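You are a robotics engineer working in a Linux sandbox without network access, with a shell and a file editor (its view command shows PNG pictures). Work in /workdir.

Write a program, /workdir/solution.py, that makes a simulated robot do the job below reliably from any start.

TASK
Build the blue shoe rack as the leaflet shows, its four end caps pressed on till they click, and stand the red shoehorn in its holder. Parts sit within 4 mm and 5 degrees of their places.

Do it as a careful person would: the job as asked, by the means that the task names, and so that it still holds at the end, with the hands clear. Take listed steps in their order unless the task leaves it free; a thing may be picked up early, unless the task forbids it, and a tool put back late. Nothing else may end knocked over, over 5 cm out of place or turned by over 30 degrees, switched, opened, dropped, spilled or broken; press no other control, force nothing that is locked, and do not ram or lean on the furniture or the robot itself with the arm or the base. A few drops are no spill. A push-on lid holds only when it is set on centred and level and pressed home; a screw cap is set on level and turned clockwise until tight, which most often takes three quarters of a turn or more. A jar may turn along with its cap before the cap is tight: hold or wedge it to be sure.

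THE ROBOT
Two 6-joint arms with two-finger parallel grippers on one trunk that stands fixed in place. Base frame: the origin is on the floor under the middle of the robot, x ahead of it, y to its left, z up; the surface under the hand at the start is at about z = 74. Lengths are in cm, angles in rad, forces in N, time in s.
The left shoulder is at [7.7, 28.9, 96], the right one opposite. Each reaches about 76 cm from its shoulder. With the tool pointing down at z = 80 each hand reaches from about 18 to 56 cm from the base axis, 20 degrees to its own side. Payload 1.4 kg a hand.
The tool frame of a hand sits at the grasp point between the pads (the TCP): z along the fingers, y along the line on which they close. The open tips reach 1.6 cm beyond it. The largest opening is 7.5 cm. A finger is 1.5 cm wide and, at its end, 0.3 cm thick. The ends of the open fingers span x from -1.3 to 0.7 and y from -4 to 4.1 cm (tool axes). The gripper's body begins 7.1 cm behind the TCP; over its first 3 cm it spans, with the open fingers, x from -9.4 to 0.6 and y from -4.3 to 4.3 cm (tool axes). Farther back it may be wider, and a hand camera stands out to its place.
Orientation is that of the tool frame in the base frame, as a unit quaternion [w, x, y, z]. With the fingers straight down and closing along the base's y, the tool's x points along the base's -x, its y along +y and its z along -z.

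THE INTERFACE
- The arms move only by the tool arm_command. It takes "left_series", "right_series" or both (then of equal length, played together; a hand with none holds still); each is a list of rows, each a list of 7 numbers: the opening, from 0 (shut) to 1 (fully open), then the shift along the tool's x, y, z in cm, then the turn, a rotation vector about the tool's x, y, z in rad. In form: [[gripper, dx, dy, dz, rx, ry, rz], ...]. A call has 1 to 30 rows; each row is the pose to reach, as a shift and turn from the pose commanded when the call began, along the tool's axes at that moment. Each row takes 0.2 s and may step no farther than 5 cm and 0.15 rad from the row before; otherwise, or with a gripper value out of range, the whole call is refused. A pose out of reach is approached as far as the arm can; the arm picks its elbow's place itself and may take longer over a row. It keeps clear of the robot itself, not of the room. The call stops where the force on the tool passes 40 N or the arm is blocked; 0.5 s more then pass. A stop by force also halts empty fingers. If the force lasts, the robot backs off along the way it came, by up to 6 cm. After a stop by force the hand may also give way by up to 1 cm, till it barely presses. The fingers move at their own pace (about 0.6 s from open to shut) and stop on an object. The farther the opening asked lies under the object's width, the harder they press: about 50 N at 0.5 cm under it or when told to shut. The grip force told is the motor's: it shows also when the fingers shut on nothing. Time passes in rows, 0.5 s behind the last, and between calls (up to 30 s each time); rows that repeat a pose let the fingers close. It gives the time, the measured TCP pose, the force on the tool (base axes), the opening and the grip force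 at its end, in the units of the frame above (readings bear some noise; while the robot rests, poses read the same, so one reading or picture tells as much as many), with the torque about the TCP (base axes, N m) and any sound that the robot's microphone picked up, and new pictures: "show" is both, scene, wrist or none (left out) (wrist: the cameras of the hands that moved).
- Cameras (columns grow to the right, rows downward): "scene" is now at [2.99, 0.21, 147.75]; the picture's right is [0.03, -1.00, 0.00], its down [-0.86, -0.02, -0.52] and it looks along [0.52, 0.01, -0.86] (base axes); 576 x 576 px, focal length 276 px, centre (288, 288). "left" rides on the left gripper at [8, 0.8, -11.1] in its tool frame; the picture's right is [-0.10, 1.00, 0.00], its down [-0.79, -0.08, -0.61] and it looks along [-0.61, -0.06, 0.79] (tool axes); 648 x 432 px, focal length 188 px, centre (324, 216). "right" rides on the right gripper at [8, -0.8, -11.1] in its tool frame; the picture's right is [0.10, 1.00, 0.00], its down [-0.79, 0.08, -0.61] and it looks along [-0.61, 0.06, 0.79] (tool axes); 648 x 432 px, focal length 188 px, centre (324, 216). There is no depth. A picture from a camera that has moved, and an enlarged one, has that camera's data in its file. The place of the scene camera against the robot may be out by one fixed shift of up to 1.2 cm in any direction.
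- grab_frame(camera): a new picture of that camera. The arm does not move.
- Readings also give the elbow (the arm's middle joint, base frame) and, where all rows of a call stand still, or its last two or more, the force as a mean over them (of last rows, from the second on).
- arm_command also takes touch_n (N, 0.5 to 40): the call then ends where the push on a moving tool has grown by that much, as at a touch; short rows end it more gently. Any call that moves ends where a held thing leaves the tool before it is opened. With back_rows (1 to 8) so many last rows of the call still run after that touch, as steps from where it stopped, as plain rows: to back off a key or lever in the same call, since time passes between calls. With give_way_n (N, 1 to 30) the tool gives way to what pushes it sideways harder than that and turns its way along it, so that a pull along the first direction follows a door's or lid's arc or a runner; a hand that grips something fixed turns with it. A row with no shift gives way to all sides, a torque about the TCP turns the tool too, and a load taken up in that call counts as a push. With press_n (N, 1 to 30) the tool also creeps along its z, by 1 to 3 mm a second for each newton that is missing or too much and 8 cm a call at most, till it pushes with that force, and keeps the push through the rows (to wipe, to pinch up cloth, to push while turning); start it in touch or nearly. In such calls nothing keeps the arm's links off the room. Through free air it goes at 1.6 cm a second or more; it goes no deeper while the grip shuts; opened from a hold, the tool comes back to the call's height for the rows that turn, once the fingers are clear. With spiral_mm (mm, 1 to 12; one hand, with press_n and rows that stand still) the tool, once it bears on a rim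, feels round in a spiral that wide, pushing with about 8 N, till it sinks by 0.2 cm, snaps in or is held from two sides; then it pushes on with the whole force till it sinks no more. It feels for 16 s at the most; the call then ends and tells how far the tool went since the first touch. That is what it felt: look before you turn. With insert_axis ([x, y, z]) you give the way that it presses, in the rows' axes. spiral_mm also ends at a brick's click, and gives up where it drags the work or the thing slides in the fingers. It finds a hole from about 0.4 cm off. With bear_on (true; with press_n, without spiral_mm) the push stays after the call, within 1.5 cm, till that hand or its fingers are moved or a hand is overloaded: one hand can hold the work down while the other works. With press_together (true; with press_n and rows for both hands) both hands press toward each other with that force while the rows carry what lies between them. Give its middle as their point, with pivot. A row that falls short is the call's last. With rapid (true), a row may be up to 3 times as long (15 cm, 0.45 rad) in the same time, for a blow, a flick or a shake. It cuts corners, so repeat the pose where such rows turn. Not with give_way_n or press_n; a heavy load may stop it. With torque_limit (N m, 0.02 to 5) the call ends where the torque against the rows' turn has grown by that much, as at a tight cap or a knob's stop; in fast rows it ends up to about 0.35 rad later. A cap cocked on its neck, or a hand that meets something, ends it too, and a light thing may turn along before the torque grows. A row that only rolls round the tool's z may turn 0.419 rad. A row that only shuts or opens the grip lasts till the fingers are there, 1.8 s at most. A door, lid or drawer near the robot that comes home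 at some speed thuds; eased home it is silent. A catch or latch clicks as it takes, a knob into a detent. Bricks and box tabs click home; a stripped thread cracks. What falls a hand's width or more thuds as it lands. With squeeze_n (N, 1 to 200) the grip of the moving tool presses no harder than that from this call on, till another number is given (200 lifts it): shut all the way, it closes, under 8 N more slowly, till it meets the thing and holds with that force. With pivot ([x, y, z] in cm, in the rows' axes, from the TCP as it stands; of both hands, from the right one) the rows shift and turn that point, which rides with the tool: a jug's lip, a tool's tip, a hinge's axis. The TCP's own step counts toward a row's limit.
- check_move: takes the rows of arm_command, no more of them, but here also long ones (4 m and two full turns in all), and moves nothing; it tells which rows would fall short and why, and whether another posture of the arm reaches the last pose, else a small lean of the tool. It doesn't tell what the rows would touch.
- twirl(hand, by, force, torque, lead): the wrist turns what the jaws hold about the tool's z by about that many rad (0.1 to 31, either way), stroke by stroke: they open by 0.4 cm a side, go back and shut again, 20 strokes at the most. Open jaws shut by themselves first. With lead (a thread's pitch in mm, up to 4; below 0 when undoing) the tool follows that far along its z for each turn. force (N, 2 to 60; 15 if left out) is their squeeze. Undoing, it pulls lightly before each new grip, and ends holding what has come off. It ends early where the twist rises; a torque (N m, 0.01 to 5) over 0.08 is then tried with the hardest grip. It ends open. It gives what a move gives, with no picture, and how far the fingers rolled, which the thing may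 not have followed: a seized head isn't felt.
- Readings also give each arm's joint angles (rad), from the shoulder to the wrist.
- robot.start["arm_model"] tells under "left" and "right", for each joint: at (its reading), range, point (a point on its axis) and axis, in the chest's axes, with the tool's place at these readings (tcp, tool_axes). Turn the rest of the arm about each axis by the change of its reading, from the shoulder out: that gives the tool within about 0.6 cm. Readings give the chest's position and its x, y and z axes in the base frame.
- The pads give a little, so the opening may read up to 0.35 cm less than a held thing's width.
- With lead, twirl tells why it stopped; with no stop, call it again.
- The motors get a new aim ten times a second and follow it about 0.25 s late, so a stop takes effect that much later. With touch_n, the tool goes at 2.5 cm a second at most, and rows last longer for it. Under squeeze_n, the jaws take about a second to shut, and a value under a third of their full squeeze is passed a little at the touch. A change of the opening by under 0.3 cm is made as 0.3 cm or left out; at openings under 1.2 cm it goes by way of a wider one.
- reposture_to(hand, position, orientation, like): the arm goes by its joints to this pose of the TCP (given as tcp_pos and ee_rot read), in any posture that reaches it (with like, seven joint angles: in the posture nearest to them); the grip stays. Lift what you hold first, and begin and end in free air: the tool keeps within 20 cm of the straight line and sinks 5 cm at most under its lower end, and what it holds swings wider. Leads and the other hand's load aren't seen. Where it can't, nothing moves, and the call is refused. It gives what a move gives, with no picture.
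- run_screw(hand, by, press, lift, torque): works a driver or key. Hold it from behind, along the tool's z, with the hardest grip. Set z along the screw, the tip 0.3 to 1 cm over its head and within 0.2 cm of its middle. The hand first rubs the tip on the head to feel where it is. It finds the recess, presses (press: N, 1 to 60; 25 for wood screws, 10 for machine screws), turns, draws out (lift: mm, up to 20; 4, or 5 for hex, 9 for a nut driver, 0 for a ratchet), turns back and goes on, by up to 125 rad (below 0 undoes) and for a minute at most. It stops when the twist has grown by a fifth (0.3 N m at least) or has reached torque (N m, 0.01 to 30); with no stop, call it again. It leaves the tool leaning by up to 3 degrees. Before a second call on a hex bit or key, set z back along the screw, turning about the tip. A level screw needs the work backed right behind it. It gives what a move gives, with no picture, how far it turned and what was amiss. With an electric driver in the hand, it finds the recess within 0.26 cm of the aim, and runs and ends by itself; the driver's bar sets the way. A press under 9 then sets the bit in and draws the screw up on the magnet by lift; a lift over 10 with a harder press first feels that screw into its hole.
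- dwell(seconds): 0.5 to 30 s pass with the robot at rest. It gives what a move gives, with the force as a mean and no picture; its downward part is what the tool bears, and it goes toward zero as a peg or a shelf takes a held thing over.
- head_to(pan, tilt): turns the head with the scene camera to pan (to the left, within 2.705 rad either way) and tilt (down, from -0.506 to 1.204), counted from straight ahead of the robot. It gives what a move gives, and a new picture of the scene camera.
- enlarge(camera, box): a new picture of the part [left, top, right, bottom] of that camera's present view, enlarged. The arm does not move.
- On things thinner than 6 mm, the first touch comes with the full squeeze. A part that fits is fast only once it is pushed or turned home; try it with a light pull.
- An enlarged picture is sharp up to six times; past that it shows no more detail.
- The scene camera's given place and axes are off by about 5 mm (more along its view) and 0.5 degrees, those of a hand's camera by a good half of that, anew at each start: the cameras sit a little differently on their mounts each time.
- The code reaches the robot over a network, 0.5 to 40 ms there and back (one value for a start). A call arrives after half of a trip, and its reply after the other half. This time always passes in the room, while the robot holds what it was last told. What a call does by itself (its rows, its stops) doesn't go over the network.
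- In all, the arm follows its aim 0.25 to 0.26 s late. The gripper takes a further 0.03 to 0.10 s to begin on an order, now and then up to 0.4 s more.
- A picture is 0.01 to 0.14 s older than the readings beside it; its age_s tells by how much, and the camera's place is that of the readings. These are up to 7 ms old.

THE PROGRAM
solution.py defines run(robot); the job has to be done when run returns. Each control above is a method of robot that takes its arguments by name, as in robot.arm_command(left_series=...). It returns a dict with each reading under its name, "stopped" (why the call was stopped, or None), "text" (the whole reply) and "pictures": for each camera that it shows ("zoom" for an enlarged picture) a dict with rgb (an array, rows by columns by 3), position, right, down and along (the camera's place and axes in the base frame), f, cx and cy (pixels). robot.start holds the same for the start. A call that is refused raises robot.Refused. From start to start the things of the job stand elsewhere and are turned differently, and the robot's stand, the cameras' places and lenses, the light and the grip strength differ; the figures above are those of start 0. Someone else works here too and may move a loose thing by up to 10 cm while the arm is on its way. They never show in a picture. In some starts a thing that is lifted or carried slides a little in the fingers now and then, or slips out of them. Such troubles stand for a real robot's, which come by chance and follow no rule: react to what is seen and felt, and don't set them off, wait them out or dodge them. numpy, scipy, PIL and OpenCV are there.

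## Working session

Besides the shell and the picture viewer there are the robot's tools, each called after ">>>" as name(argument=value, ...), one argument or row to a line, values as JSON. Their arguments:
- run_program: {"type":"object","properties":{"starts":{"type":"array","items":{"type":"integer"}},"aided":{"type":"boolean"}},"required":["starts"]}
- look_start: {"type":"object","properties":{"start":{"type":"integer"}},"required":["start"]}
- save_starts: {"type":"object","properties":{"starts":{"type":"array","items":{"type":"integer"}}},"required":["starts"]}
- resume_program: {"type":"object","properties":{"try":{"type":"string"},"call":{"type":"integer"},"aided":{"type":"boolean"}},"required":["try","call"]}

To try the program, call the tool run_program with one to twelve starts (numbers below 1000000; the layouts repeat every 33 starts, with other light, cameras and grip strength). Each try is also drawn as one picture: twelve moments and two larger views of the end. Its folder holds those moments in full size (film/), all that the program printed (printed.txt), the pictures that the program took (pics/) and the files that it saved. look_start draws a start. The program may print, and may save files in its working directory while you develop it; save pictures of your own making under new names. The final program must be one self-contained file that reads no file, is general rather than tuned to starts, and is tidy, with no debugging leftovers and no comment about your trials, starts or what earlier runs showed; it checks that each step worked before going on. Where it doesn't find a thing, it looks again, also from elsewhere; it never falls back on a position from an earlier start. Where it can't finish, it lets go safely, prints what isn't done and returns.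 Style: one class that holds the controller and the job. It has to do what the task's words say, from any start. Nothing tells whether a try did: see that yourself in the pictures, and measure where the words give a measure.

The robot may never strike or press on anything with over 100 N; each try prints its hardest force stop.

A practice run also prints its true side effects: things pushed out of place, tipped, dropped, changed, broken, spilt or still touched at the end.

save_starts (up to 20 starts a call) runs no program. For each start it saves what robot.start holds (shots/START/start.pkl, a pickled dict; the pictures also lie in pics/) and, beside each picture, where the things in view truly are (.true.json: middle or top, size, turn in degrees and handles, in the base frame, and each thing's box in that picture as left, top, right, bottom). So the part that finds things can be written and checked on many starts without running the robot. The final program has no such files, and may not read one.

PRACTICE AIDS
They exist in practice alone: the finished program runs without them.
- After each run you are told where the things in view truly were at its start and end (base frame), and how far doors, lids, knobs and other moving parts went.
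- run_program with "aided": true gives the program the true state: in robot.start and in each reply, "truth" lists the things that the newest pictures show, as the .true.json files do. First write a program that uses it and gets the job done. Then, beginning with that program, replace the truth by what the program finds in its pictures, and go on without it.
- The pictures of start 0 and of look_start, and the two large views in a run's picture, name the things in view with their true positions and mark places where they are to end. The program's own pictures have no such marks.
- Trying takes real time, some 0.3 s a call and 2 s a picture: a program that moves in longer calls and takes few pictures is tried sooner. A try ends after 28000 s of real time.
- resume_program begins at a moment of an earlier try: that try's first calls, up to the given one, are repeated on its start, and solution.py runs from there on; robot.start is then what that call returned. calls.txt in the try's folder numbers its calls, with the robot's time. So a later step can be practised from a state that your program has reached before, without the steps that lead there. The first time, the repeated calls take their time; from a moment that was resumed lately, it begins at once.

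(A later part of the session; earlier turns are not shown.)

View /workdir/pics/end_a.png

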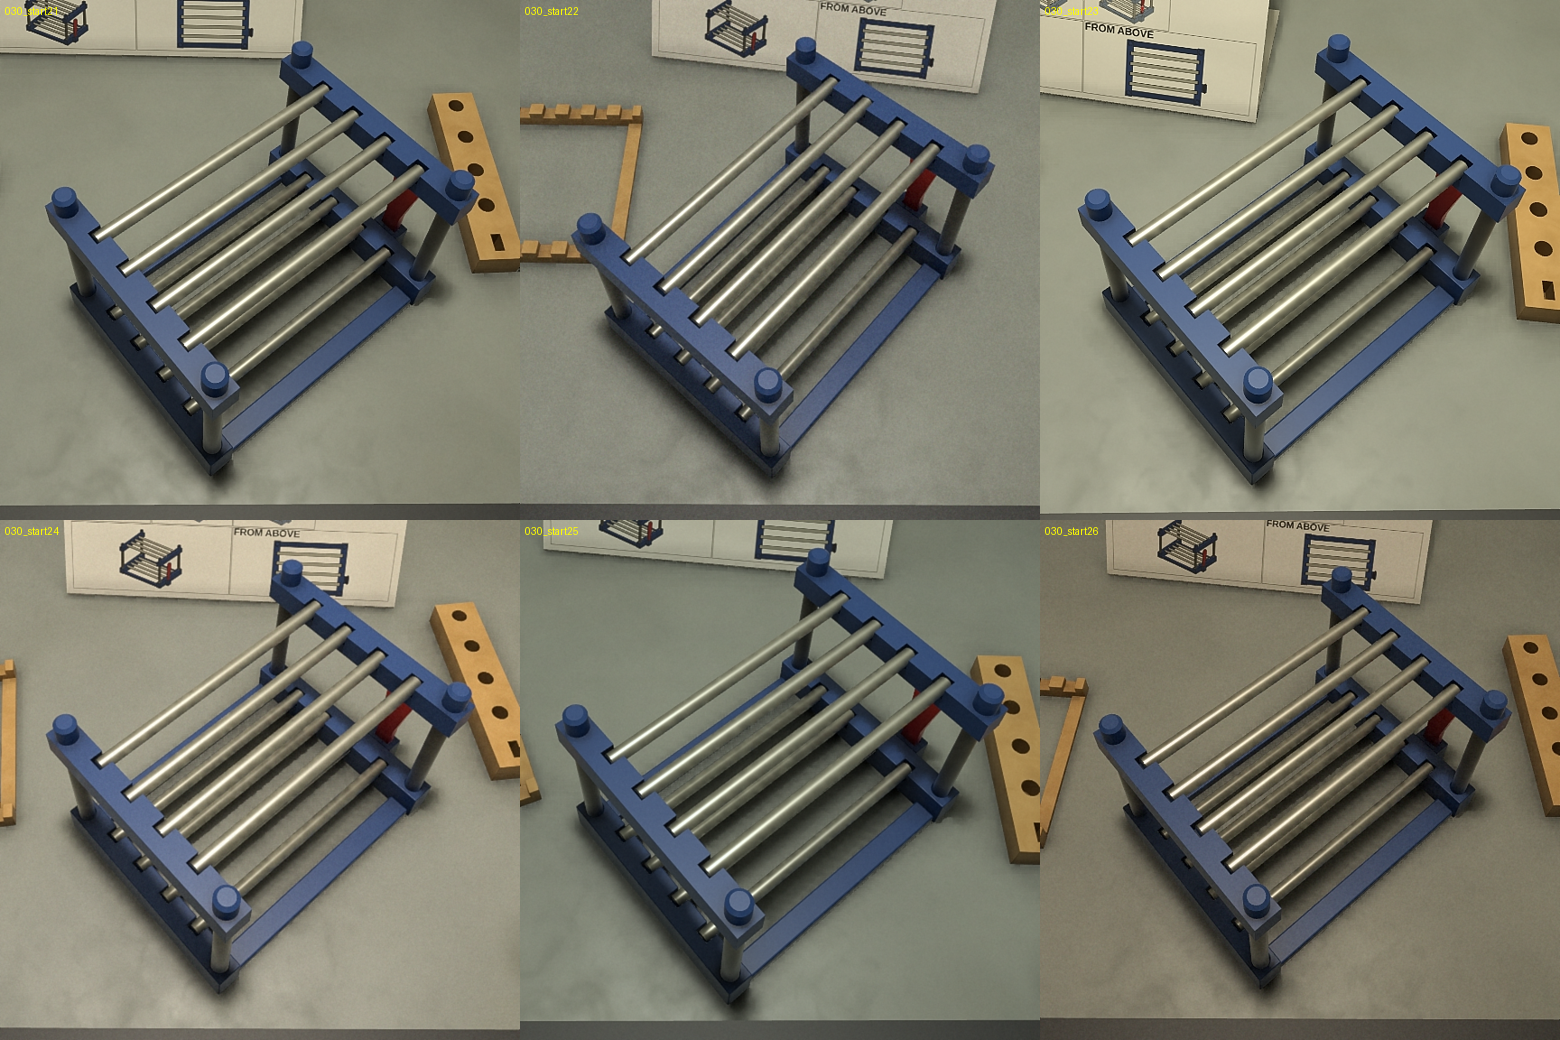

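View /workdir/pics/end_b.png

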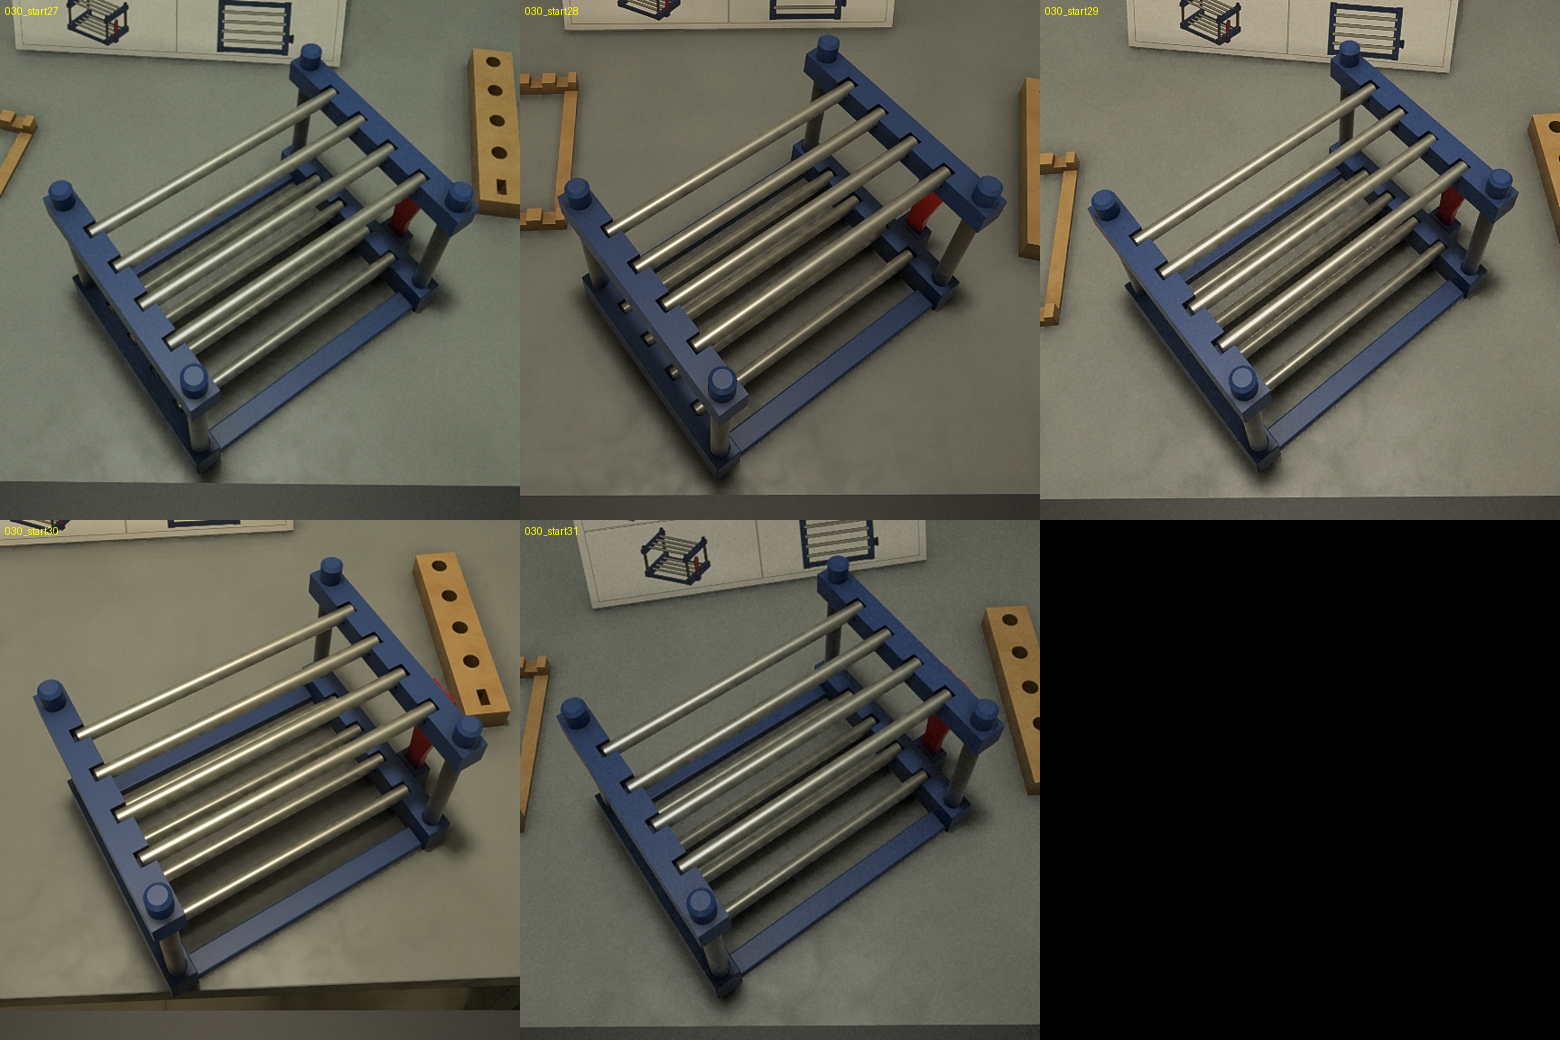

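```bash
cd /workdir; sed -n 420,820p solution.py
```

```text
    def project(self, points):
        local = apply(inv(self.camera.world()), points)
        depth = np.maximum(local[..., 2], 0.5)
        return self.centre + self.f * local[..., :2] / depth[..., None], local[..., 2]

    def shows(self, pixels, border=3):
        return ((pixels > border) & (pixels < self.size - 1 - border)).all(-1)

    @staticmethod
    def sample(image, pixels):
        grid = np.ascontiguousarray(pixels, np.float32).reshape(len(pixels), -1, 2)
        found = cv2.remap(image, grid, None, cv2.INTER_LINEAR, borderMode=cv2.BORDER_REPLICATE)
        return found.reshape(pixels.shape[:-1] + image.shape[2:])

    def edge_maps(self, name, blur):
        """The strength of a colour's edges for six directions, widened by blur pixels."""
        if (name, blur) not in self.maps:
            image = cv2.GaussianBlur(self.colour(name), (0, 0), max(0.6, 0.3 * blur))
            scale = max(1.0, 0.4 * blur) / 8
            gx, gy = cv2.Sobel(image, cv2.CV_32F, 1, 0, scale=scale), cv2.Sobel(image, cv2.CV_32F, 0, 1, scale=scale)
            slope = np.hypot(gx, gy) + 1e-6
            strength = np.tanh(slope / 0.1)
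            self.maps[name, blur] = np.stack([
                cv2.GaussianBlur(strength * (((gx * np.cos(a) + gy * np.sin(a)) / slope) ** 4 - 0.2), (0, 0), blur)
                for a in np.arange(6, dtype=np.float32) * np.float32(np.pi / 6)])
        return self.maps[name, blur]

    def silhouette(self, bodies, border=0):
        """The pixels that the bodies cover, and those within a border of cm round them."""
        mask = np.zeros(self.rgb.shape[:2], np.uint8)
        for body in bodies:
            for solid in body.shape.solids:
                pixels, depth = self.project(apply(body.world(), solid))
                if depth.min() > 1:
                    outline = cv2.convexHull(np.rint(pixels).astype(np.int32))
                    cv2.fillConvexPoly(mask, outline, 1)
                    cv2.polylines(mask, [outline], True, 1, max(1, int(2 * border * self.f / depth.mean())))
        return mask


def hidden(eye, points, bodies, balls):
    """Which points have one of the balls, or a solid of the bodies, between them and the eye."""
    rays, far = unit(points - eye), size(points - eye)

    def behind(centres, radii):
        along = np.clip(rays @ (centres - eye).T, 0, far[:, None])
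        return (size(centres - eye) ** 2 - 2 * along * (rays @ (centres - eye).T) + along ** 2 < radii ** 2).any(1)

    covered = behind(balls[:, :3], balls[:, 3])
    for body in bodies:
        near = np.flatnonzero(behind(body.middle()[None], body.shape.radius) & ~covered)
        back = inv(body.world())
        start, way = apply(back, eye), (rays[near] * (far[near, None] - 0.12)) @ back[:3, :3].T
        for planes in body.shape.planes if len(near) else ():
            height, slope = planes[:, :3] @ start + planes[:, 3] + 0.002, way @ planes[:, :3].T
            at = -height / np.where(np.abs(slope) < 1e-9, 1e-9, slope)
            covered[near] |= np.where(slope < 0, at, 0).max(1) < np.where(slope >= 0, at, 1).min(1).clip(max=1)
    return covered


class Fit:
    """Moves bodies and cameras, within their doubt, until the targets' edges lie on edges in the pictures."""
    MODEL_ERROR = np.array([0.008, 0.008, 0.008, 0.0004, 0.0004, 0.0004])
    rng = np.random.default_rng(0)

    def __init__(self, belief, views, targets):
        self.belief, self.views, self.targets = belief, views, targets
        nodes = [node for body in targets + [view.camera for view in views] for node in body.lineage()]
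        self.free = [node for node in dict.fromkeys(nodes) if node.slots is not None]
        self.prior = [body.T for body in self.free]
        self.basis = belief.basis(self.free)
        self.spread = self.basis @ belief.P @ self.basis.T + np.diag(np.tile(self.MODEL_ERROR ** 2, len(self.free)))
        self.stiffness, self.information = np.linalg.inv(self.spread), 0 * self.spread
        self.matches = []

    def offset(self):
        return np.concatenate([gap(T, body.T) for T, body in zip(self.prior, self.free)])

    def move(self, by):
        for k, body in enumerate(self.free):
            body.T = body.T @ step(by[6 * k:6 * k + 6])

    def undo(self):
        for T, body in zip(self.prior, self.free):
            body.T = T

    def accept(self):
        offset = self.offset()
        self.undo()
        self.belief.update(self.basis, self.spread, offset, self.information)

    def solve(self, *wanted):
        """Refines the poses, as they are or else after coarse searches, and keeps the best match of the wanted."""
        def outcome():
            away = self.offset()
            score = np.mean([self.share(body, weighted=True) for body in wanted]) + self.share()
            return score - 0.002 * away @ self.stiffness @ away, [body.T for body in self.free], self.information, self.matches

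        self.refine()
        best = outcome()
        for alone in [None, *(body for body in wanted if body.parent and body in self.free)] * 2:
            if all(self.share(body, weighted=True) > 0.84 for body in ([alone] if alone else wanted)):
                continue
            if not alone:
                self.undo()
            self.search(alone).refine()
            best = max(best, outcome(), key=lambda result: result[0])
            _, poses, self.information, self.matches = best
            for body, T in zip(self.free, poses):
                body.T = T
        return self

    def share(self, *bodies, weighted=False, least=12):
        """The share of the visible edge points, of these targets or of all, that lie on an edge in the pictures."""
        sets = [(good, weights ** weighted) for body, weights, good in self.matches if body in bodies or not bodies]
        return sum(good @ weights for good, weights in sets) / max(sum(weights.sum() for _, weights in sets), least)

    def evidence(self):
        """By how much the edge points that are matched outweigh those that are not."""
        return sum(weights @ (good - 0.55) for _, weights, good in self.matches)

    def visible_edges(self, alone=None):
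        for view in self.views:
            eye = view.camera.world()[:3, 3]
            for body in [alone] if alone else self.targets:
                T = body.world()
                edges = body.shape.outline(apply(inv(T), eye))
                pixels, depth = view.project(apply(T, edges[:, :3]))
                edges = edges[view.shows(pixels) & (depth > 2) & (view.sample(view.left_out, pixels) == 0)]
                points = apply(T, edges[:, :3])
                across = size(np.cross(unit(points - eye), edges[:, 3:] @ T[:3, :3].T))
                solids = dict.fromkeys(view.solids + [body]) if view.solids else ()
                edges = edges[~hidden(eye, points, solids, view.balls) & (across > 0.2)]
                if len(edges):
                    yield view, body, edges

    def linearise(self, view, body, edges):
        """Pixels, image normals and depths of edge points, and how the pixels move with the free poses."""
        T, C = body.world(), view.camera.world()
        points = apply(T, edges[:, :3])
        pixels, depth = view.project(points)
        slope = (view.f * C[:3, :2].T - (pixels - view.centre)[:, :, None] * C[:3, 2]) / depth[:, None, None]
        along = unit(np.einsum("nij,nj->ni", slope, edges[:, 3:] @ T[:3, :3].T))
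        motion = np.zeros((len(points), 2, len(self.spread)))
        for k, node in enumerate(self.free):
            sign = (node in body.lineage()) - (node in view.camera.lineage())
            if sign:
                N = node.world()
                lever = np.cross((points - N[:3, 3])[:, None], slope)
                motion[:, :, 6 * k:6 * k + 6] = sign * np.concatenate([slope @ N[:3, :3], lever @ N[:3, :3]], 2)
        return pixels, along[:, ::-1] * [-1, 1], depth, motion

    def search(self, alone=None):
        """A coarse random search over the free poses, or that of one target alone, on ever sharper edge maps."""
        chosen = np.repeat([alone in (None, body) for body in self.free], 6)
        mean, covariance = -self.offset() * chosen, self.spread * np.outer(chosen, chosen)
        for _ in range(6):
            sets = []
            for view, body, edges in self.visible_edges(alone):
                edges = self.rng.permutation(edges)[:200]
                pixels, normals, _, motion = self.linearise(view, body, edges)
                width = np.sqrt(((motion @ covariance) * motion).sum((1, 2)).mean())
                sets.append((view, body.shape, edges, pixels, normals, motion, width))
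            if all(width < 2 for *_, width in sets):
                break
            trials = self.rng.multivariate_normal(mean, covariance, 1500, method="eigh").astype(np.float32)
            trials[0] = 0
            away = trials + self.offset()
            score = -0.3 * ((away @ self.stiffness) * away).sum(1)
            for view, shape, edges, pixels, normals, motion, width in sets:
                blur = 1.5 if width < 7 else 3 if width < 16 else 6
                moves = trials @ motion.reshape(-1, len(mean)).T.astype(np.float32)
                at = np.clip(np.rint(pixels + moves.reshape(len(trials), -1, 2)), 0, view.size - 1).astype(int)
                way = np.rint(np.arctan2(normals[:, 1], normals[:, 0]) / (np.pi / 6)).astype(int) % 6
                score += view.edge_maps(shape.colour, blur)[way, at[..., 1], at[..., 0]] @ shape.weights(edges) * max(1, blur / 2)
            best = trials[np.argsort(-score)[:40]]
            centre = best[:8].mean(0)
            self.move(centre)
            mean, covariance = 0 * mean, 1.5 * (best - centre).T @ (best - centre) / len(best) + 0.02 * covariance
        return self

    @staticmethod
    def nearby_edges(view, colour, pixels, normals, reach):
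        """For each point, the offsets along its normal and the strengths of the three best edges."""
        offsets = np.arange(-reach - 1, reach + 1.01, 0.5)
        grid = pixels[:, None] + offsets[None, :, None] * normals[:, None]
        along = normals[:, None, ::-1] * [-1, 1]
        profile = sum(view.sample(view.rgb, grid + s * along) for s in (-1, 0, 1)) / 3
        change = np.linalg.norm(profile[:, 2:] - profile[:, :-2], axis=2)
        level = np.linalg.norm(profile[:, 1:-1], axis=2) + 40
        left, mid, right = change[:, :-2], change[:, 1:-1], change[:, 2:]
        strength = np.where((mid > left) & (mid >= right) & view.shows(grid[:, 2:-2], 1), mid / level[:, 1:-1], 0)
        if view.coloured and colour != "grey":
            tint = np.clip(4 * view.sample(view.colour(colour), grid) - 0.8, 0, 1)
            farther = np.clip(4 * view.sample(view.colour(colour), 2 * grid - pixels[:, None]) - 0.8, 0, 0.4)
            strength *= np.maximum(ndimage.maximum_filter1d(tint, 9, axis=1)[:, 2:-2], farther.max(1, keepdims=True))
        where = offsets[2:-2] + 0.25 * (left - right) / np.minimum(left - 2 * mid + right, -1e-6)
        best = np.argsort(-strength, axis=1)[:, :3]
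        return np.take_along_axis(where, best, 1), np.take_along_axis(strength, best, 1)

    def refine(self):
        for reach in (5, 3, 2.5):
            sets, owners, self.matches = [], [], []
            for view, body, edges in self.visible_edges():
                owners.append((body, body.shape.weights(edges)))
                pixels, normals, depth, motion = self.linearise(view, body, edges)
                scale = view.f / depth
                wide = reach * max(1.0, np.median(scale) / 20)
                where, strength = self.nearby_edges(view, body.shape.colour, pixels, normals, np.ceil(wide))
                noise = np.hypot(0.4, 0.025 * scale)
                sets.append((np.einsum("ni,nik->nk", normals, motion), where, strength, noise, wide + 0 * noise))
            if not sets:
                break
            J, where, strength, noise, wide = (np.concatenate(column) for column in zip(*sets))
            trust = np.clip((strength - 0.015) / 0.05, 0, 1) * np.sqrt(strength / (strength[:, :1] + 1e-9))
            pull, by = self.stiffness @ self.offset(), np.zeros(len(self.spread))
            for share in (0.5, 0.35, 0.25, 0.15, 0, 0):
                miss = where - (J @ by)[:, None]
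                weights = trust / (1 + (miss / np.maximum(1.5 * noise, share * wide)[:, None]) ** 2) ** 2
                pick = weights.argmax(1)[:, None]
                weight = 0.25 * weights.max(1) / noise ** 2
                self.information = J.T @ (J * weight[:, None])
                wanted = J.T @ (weight * np.take_along_axis(where, pick, 1)[:, 0])
                by = np.linalg.solve(self.information + self.stiffness, wanted - pull)
            self.move(by)
            good = ((np.abs(where - (J @ by)[:, None]) < 2.2 * noise[:, None]) & (strength > 0.025)).any(1)
            good = np.split(good, np.cumsum([len(weights) for _, weights in owners]))
            self.matches = [(*owner, found) for owner, found in zip(owners, good)]
        return self


# ---------------------------------------------------------------- the arms

class Arm(Body):
    """One arm: its kinematics, the errors of its readings as learnt so far, and the true pose T of its tool.

    The joints are base turn, shoulder, elbow, wrist pitch, wrist swing and roll. The errors are a shift and turn
    of the base, joint offsets, the joints' sag under weight, a shift and turn of the tool, and a passing rest.
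    """
    UPPER, FORE, WRIST, TIP = 26.4, np.array([-6.0, 0, 24.5]), 7.2, np.array([4.4, 0, 16.8])
    BASE, JOINTS, SAG, TOOL, REST = (slice(k, k + 6) for k in range(0, 30, 6))
    SPREAD = np.array([[0.3, 0.3, 0.3, 0.008, 0.008, 0.008], [0.035] * 6, [0, 0.003, 0.003, 0.008, 0.008, 0.004],
                       [0.25, 0.25, 0.25, 0.015, 0.015, 0.015], [0.1, 0.1, 0.1, 0.003, 0.003, 0.003]]).ravel()
    PLAY = np.array([0.008, 0.012, 0.016, 0.028, 0.025, 0.025])
    PARK = np.array([0.0, -0.6, 1.8, 1.2, 1.45, -0.5])
    STRIDE, WIDEST = np.array([45.0, 45, 40, 26, 22, 12]), 7.5

    def __init__(self, side, model):
        super().__init__(np.eye(4), HAND)
        self.side, self.sign = side, 1 if side == "right" else -1
        self.base = np.array([6.0, -30.0 * self.sign, 96.0])
        self.low, self.high = np.delete(np.array(model["range"]), 2, 0).T
        self.errors = np.zeros(30)
        self.errors[self.SAG] = 0, 0, 0, 0.014, 0.014, 0
        self.fingers = [Body(np.eye(4), shape, self) for shape in FINGERS]
        self.camera = Body(np.eye(4), parent=self)
        self.read, self.width, self.opening, self.force, self.held = np.eye(4), 0.0, self.WIDEST, np.zeros(3), None
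        self.aim = np.eye(4)

    def links(self, q):
        """Tool poses, and the points and axes of the joints, for joint angles of shape (..., 6)."""
        q, s = np.asarray(q, float), self.sign
        A = spin(2, s * q[..., 0])
        shoulder = self.base + 2 * A[..., 0]
        elbow = shoulder + self.UPPER * (A @ spin(1, q[..., 1]))[..., 2]
        wrist = elbow + A @ spin(1, q[..., 1] + q[..., 2]) @ self.FORE
        W = A @ spin(1, q[..., 1:4].sum(-1))
        swing = wrist + self.WRIST * W[..., 2]
        R = W @ spin(0, s * (q[..., 4] - np.pi / 2)) @ spin(2, s * q[..., 5])
        points = np.stack([self.base + 0 * shoulder, shoulder, elbow, wrist, swing, swing], -2)
        axes = np.stack([s * A[..., 2], A[..., 1], A[..., 1], A[..., 1], s * W[..., 0], s * R[..., 2]], -2)
        return pose(swing + R @ self.TIP, R), points, axes

    def forward(self, q):
        return self.links(q)[0]

    def inverse(self, T):
        """Joint angles for tool poses of shape (..., 4, 4), and how far they keep from their limits."""
        R, s = T[..., :3, :3], self.sign
        swing = T[..., :3, 3] - R @ self.TIP - self.base
        heading = np.arctan2(swing[..., 1], swing[..., 0])
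        local = spin(2, -heading) @ R
        lean = -np.arcsin(np.clip(local[..., 1, 2], -1, 1))
        pitch = np.arctan2(local[..., 0, 2], local[..., 2, 2]) % (2 * np.pi)
        rest = spin(0, -lean) @ spin(1, -pitch) @ local
        out = np.hypot(swing[..., 0], swing[..., 1]) - 2 - self.WRIST * np.sin(pitch)
        up = swing[..., 2] - self.WRIST * np.cos(pitch)
        fore = np.linalg.norm(self.FORE)
        cosine = (out ** 2 + up ** 2 - self.UPPER ** 2 - fore ** 2) / (2 * self.UPPER * fore)
        bend = np.arccos(np.clip(cosine, -1, 1))
        shoulder = np.arctan2(out, up) - np.arctan2(fore * np.sin(bend), self.UPPER + fore * np.cos(bend))
        elbow = bend - np.arctan2(self.FORE[0], self.FORE[2])
        q = np.stack([s * heading, shoulder, elbow, pitch - shoulder - elbow, np.pi / 2 + s * lean,
                      s * np.arctan2(rest[..., 1, 0], rest[..., 0, 0])], -1)
        room = np.minimum(q - self.low, self.high - q).min(-1)
        return q, np.minimum(room, np.where(cosine < 1, bend - 0.25, 0.75 - cosine))

    def weight_torques(self, q):
        T, points, axes = self.links(q)
        hand = T[..., :3, 3] + T[..., :3, :3] @ [-4.4, 0, -10]
        shoulder, elbow, wrist, swing = np.moveaxis(points[..., 1:5, :], -2, 0)
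        masses = [(1.5, (shoulder + elbow) / 2, 2), (1.0, (elbow + wrist) / 2, 3), (0.45, wrist, 4), (0.4, swing, 5),
                  (0.7, hand, 6)]
        return sum((axes * np.cross(place[..., None, :] - points, -0.098 * mass * UP)).sum(-1) * (np.arange(6) < joints)
                   for mass, place, joints in masses)

    def joint_errors(self, q):
        return self.errors[self.JOINTS] + self.errors[self.SAG] * self.weight_torques(q)

    def end_errors(self):
        return (pose(self.base) @ step(self.errors[self.BASE]) @ pose(-self.base),
                step(self.errors[self.TOOL]) @ step(self.errors[self.REST]))

    def true_pose(self, read):
        q, (before, after) = self.inverse(read)[0], self.end_errors()
        return before @ self.forward(q + self.joint_errors(q)) @ inv(self.forward(q)) @ read @ after

    def read_pose(self, T):
        """What the readings show when the tool truly is at the poses T."""
        before, after = self.end_errors()
        q = self.inverse(inv(before) @ T @ inv(after))[0]
        return self.forward(q - self.joint_errors(q - self.joint_errors(q)))

    def basis(self):
        q = self.inverse(self.read)[0]
        T, points, axes = self.links(q)
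        joints = np.hstack([np.cross(axes, T[:3, 3] - points) @ T[:3, :3], axes @ T[:3, :3]]).T
        return np.hstack([adjoint(inv(T) @ pose(self.base)), joints, joints * self.weight_torques(q), np.eye(6), np.eye(6)])

    def nudge(self, by):
        wanted = self.T @ step(self.basis() @ by)
        self.errors += by
        self.errors[self.REST] += gap(self.true_pose(self.read), wanted)
        self.T = self.true_pose(self.read)

    def take_readings(self, reply, belief):
        w, *xyz = reply[self.side + "_ee_rot"]
        read = pose(reply[self.side + "_tcp_pos"], Rotation.from_quat([*xyz, w]).as_matrix())
        change = gap(self.read, read)
        way = size(change[:3]) / 40 + size(change[3:]) / 1.5
        if way > 0.002:
            kept, slots = np.exp(-way), self.slots[self.REST]
            self.errors[self.REST] *= kept
            belief.fade(slots, kept)
            belief.P[slots, slots] += (1 - kept ** 2) * self.SPREAD[self.REST] ** 2 + (0.15 * self.SPREAD[self.REST]) ** 2
        self.read, self.T = read, self.true_pose(read)
        self.width, self.force = reply[self.side + "_gripper_width"], np.array(reply[self.side + "_contact_force"])
        for side, finger in zip((-1, 1), self.fingers):
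            finger.T = pose((0, side * self.width / 2, 0))

    def allow_for_trailing(self, share):
        """Moves aim, the readings that the present command is expected to give, toward the actual readings."""
        self.aim = self.aim @ step(share * gap(self.aim, self.read))

    def joints(self):
        return self.inverse(self.T)[0]

    @staticmethod
    def finger_balls(opening):
        """Balls (x, y, z, radius) in the tool's frame that fill the fingers."""
        slices = [(1.5, -0.6, 0.3), (0.9, -1.2, 0.38), (0.3, -1.8, 0.48), (-0.5, -2.7, 0.72), (-1.5, -3.9, 1.1),
                  (-2.7, -5.7, 1.7), (-4.0, -7.7, 2.3), (-5.3, -9.3, 2.9)]
        return np.array([(x, side * (opening + thick) / 2, z, thick / 2) for z, back, thick in slices for side in (-1, 1)
                         for x in np.linspace(0.7 - thick / 2, back + thick / 2, 3 if z > 0.5 else 5)])

    def body_balls(self, q):
        """The centres, for joint angles of shape (n, 6), and the radii of balls that fill the camera, the hand and the arm."""
        T, points, axes = self.links(q)
        hand = np.array([(8.3, -0.8 * self.sign, -11.4, 1.5), (-4.4, 0, -11, 3.1), (-4.4, 0, -14.5, 3.1)]
                        + [(x, y, -7.3, 1.9) for x in (-0.7, -4.3, -7.9) for y in (-3, 0, 3)]
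                        + [(x, 0, -11.6, 1.1) for x in (0, 2, 4, 6)])
        shoulder, elbow, wrist, swing = np.moveaxis(points[:, 1:5], 1, 0)
        links = [swing, swing - 4.2 * self.sign * axes[:, 4], wrist] + [wrist + k / 5 * (elbow - wrist) for k in range(1, 6)]
        links += [elbow + k / 4 * (shoulder - elbow) for k in (1, 2)]
        return np.concatenate([apply(T, hand[:, :3]), np.stack(links, 1)], 1), np.r_[hand[:, 3], 4.2, 3.8, [5.0] * 8]

    def balls(self, q):
        """Balls (x, y, z, radius) in the room that fill the arm at the joint angles q."""
        (centres, radii), fingers = self.body_balls(q[None]), self.finger_balls(self.width)
        return np.vstack([np.c_[centres[0], radii], np.c_[apply(self.forward(q), fingers[:, :3]), fingers[:, 3]]])

    def hand_balls(self):
        """Balls in the tool's frame that fill the fingers and what they hold."""
        if not self.held:
            return np.vstack([self.finger_balls(self.width), self.finger_balls(self.opening)])
        load = self.held.shape.balls
        return np.vstack([self.finger_balls(self.width), np.c_[apply(self.held.T, load[:, :3]), load[:, 3]]])


# ---------------------------------------------------------------- finding things on the table

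class Chart:
    """A picture laid out on the table's plane: rows go along x, columns along y."""
    CELL = 0.4
    GRID = np.stack(np.meshgrid(np.arange(16, 92, CELL), np.arange(-70, 66, CELL), indexing="ij"), -1)

    def __init__(self, view, known):
        self.view = view
        self.covered = view.silhouette(known, 0.25)
```

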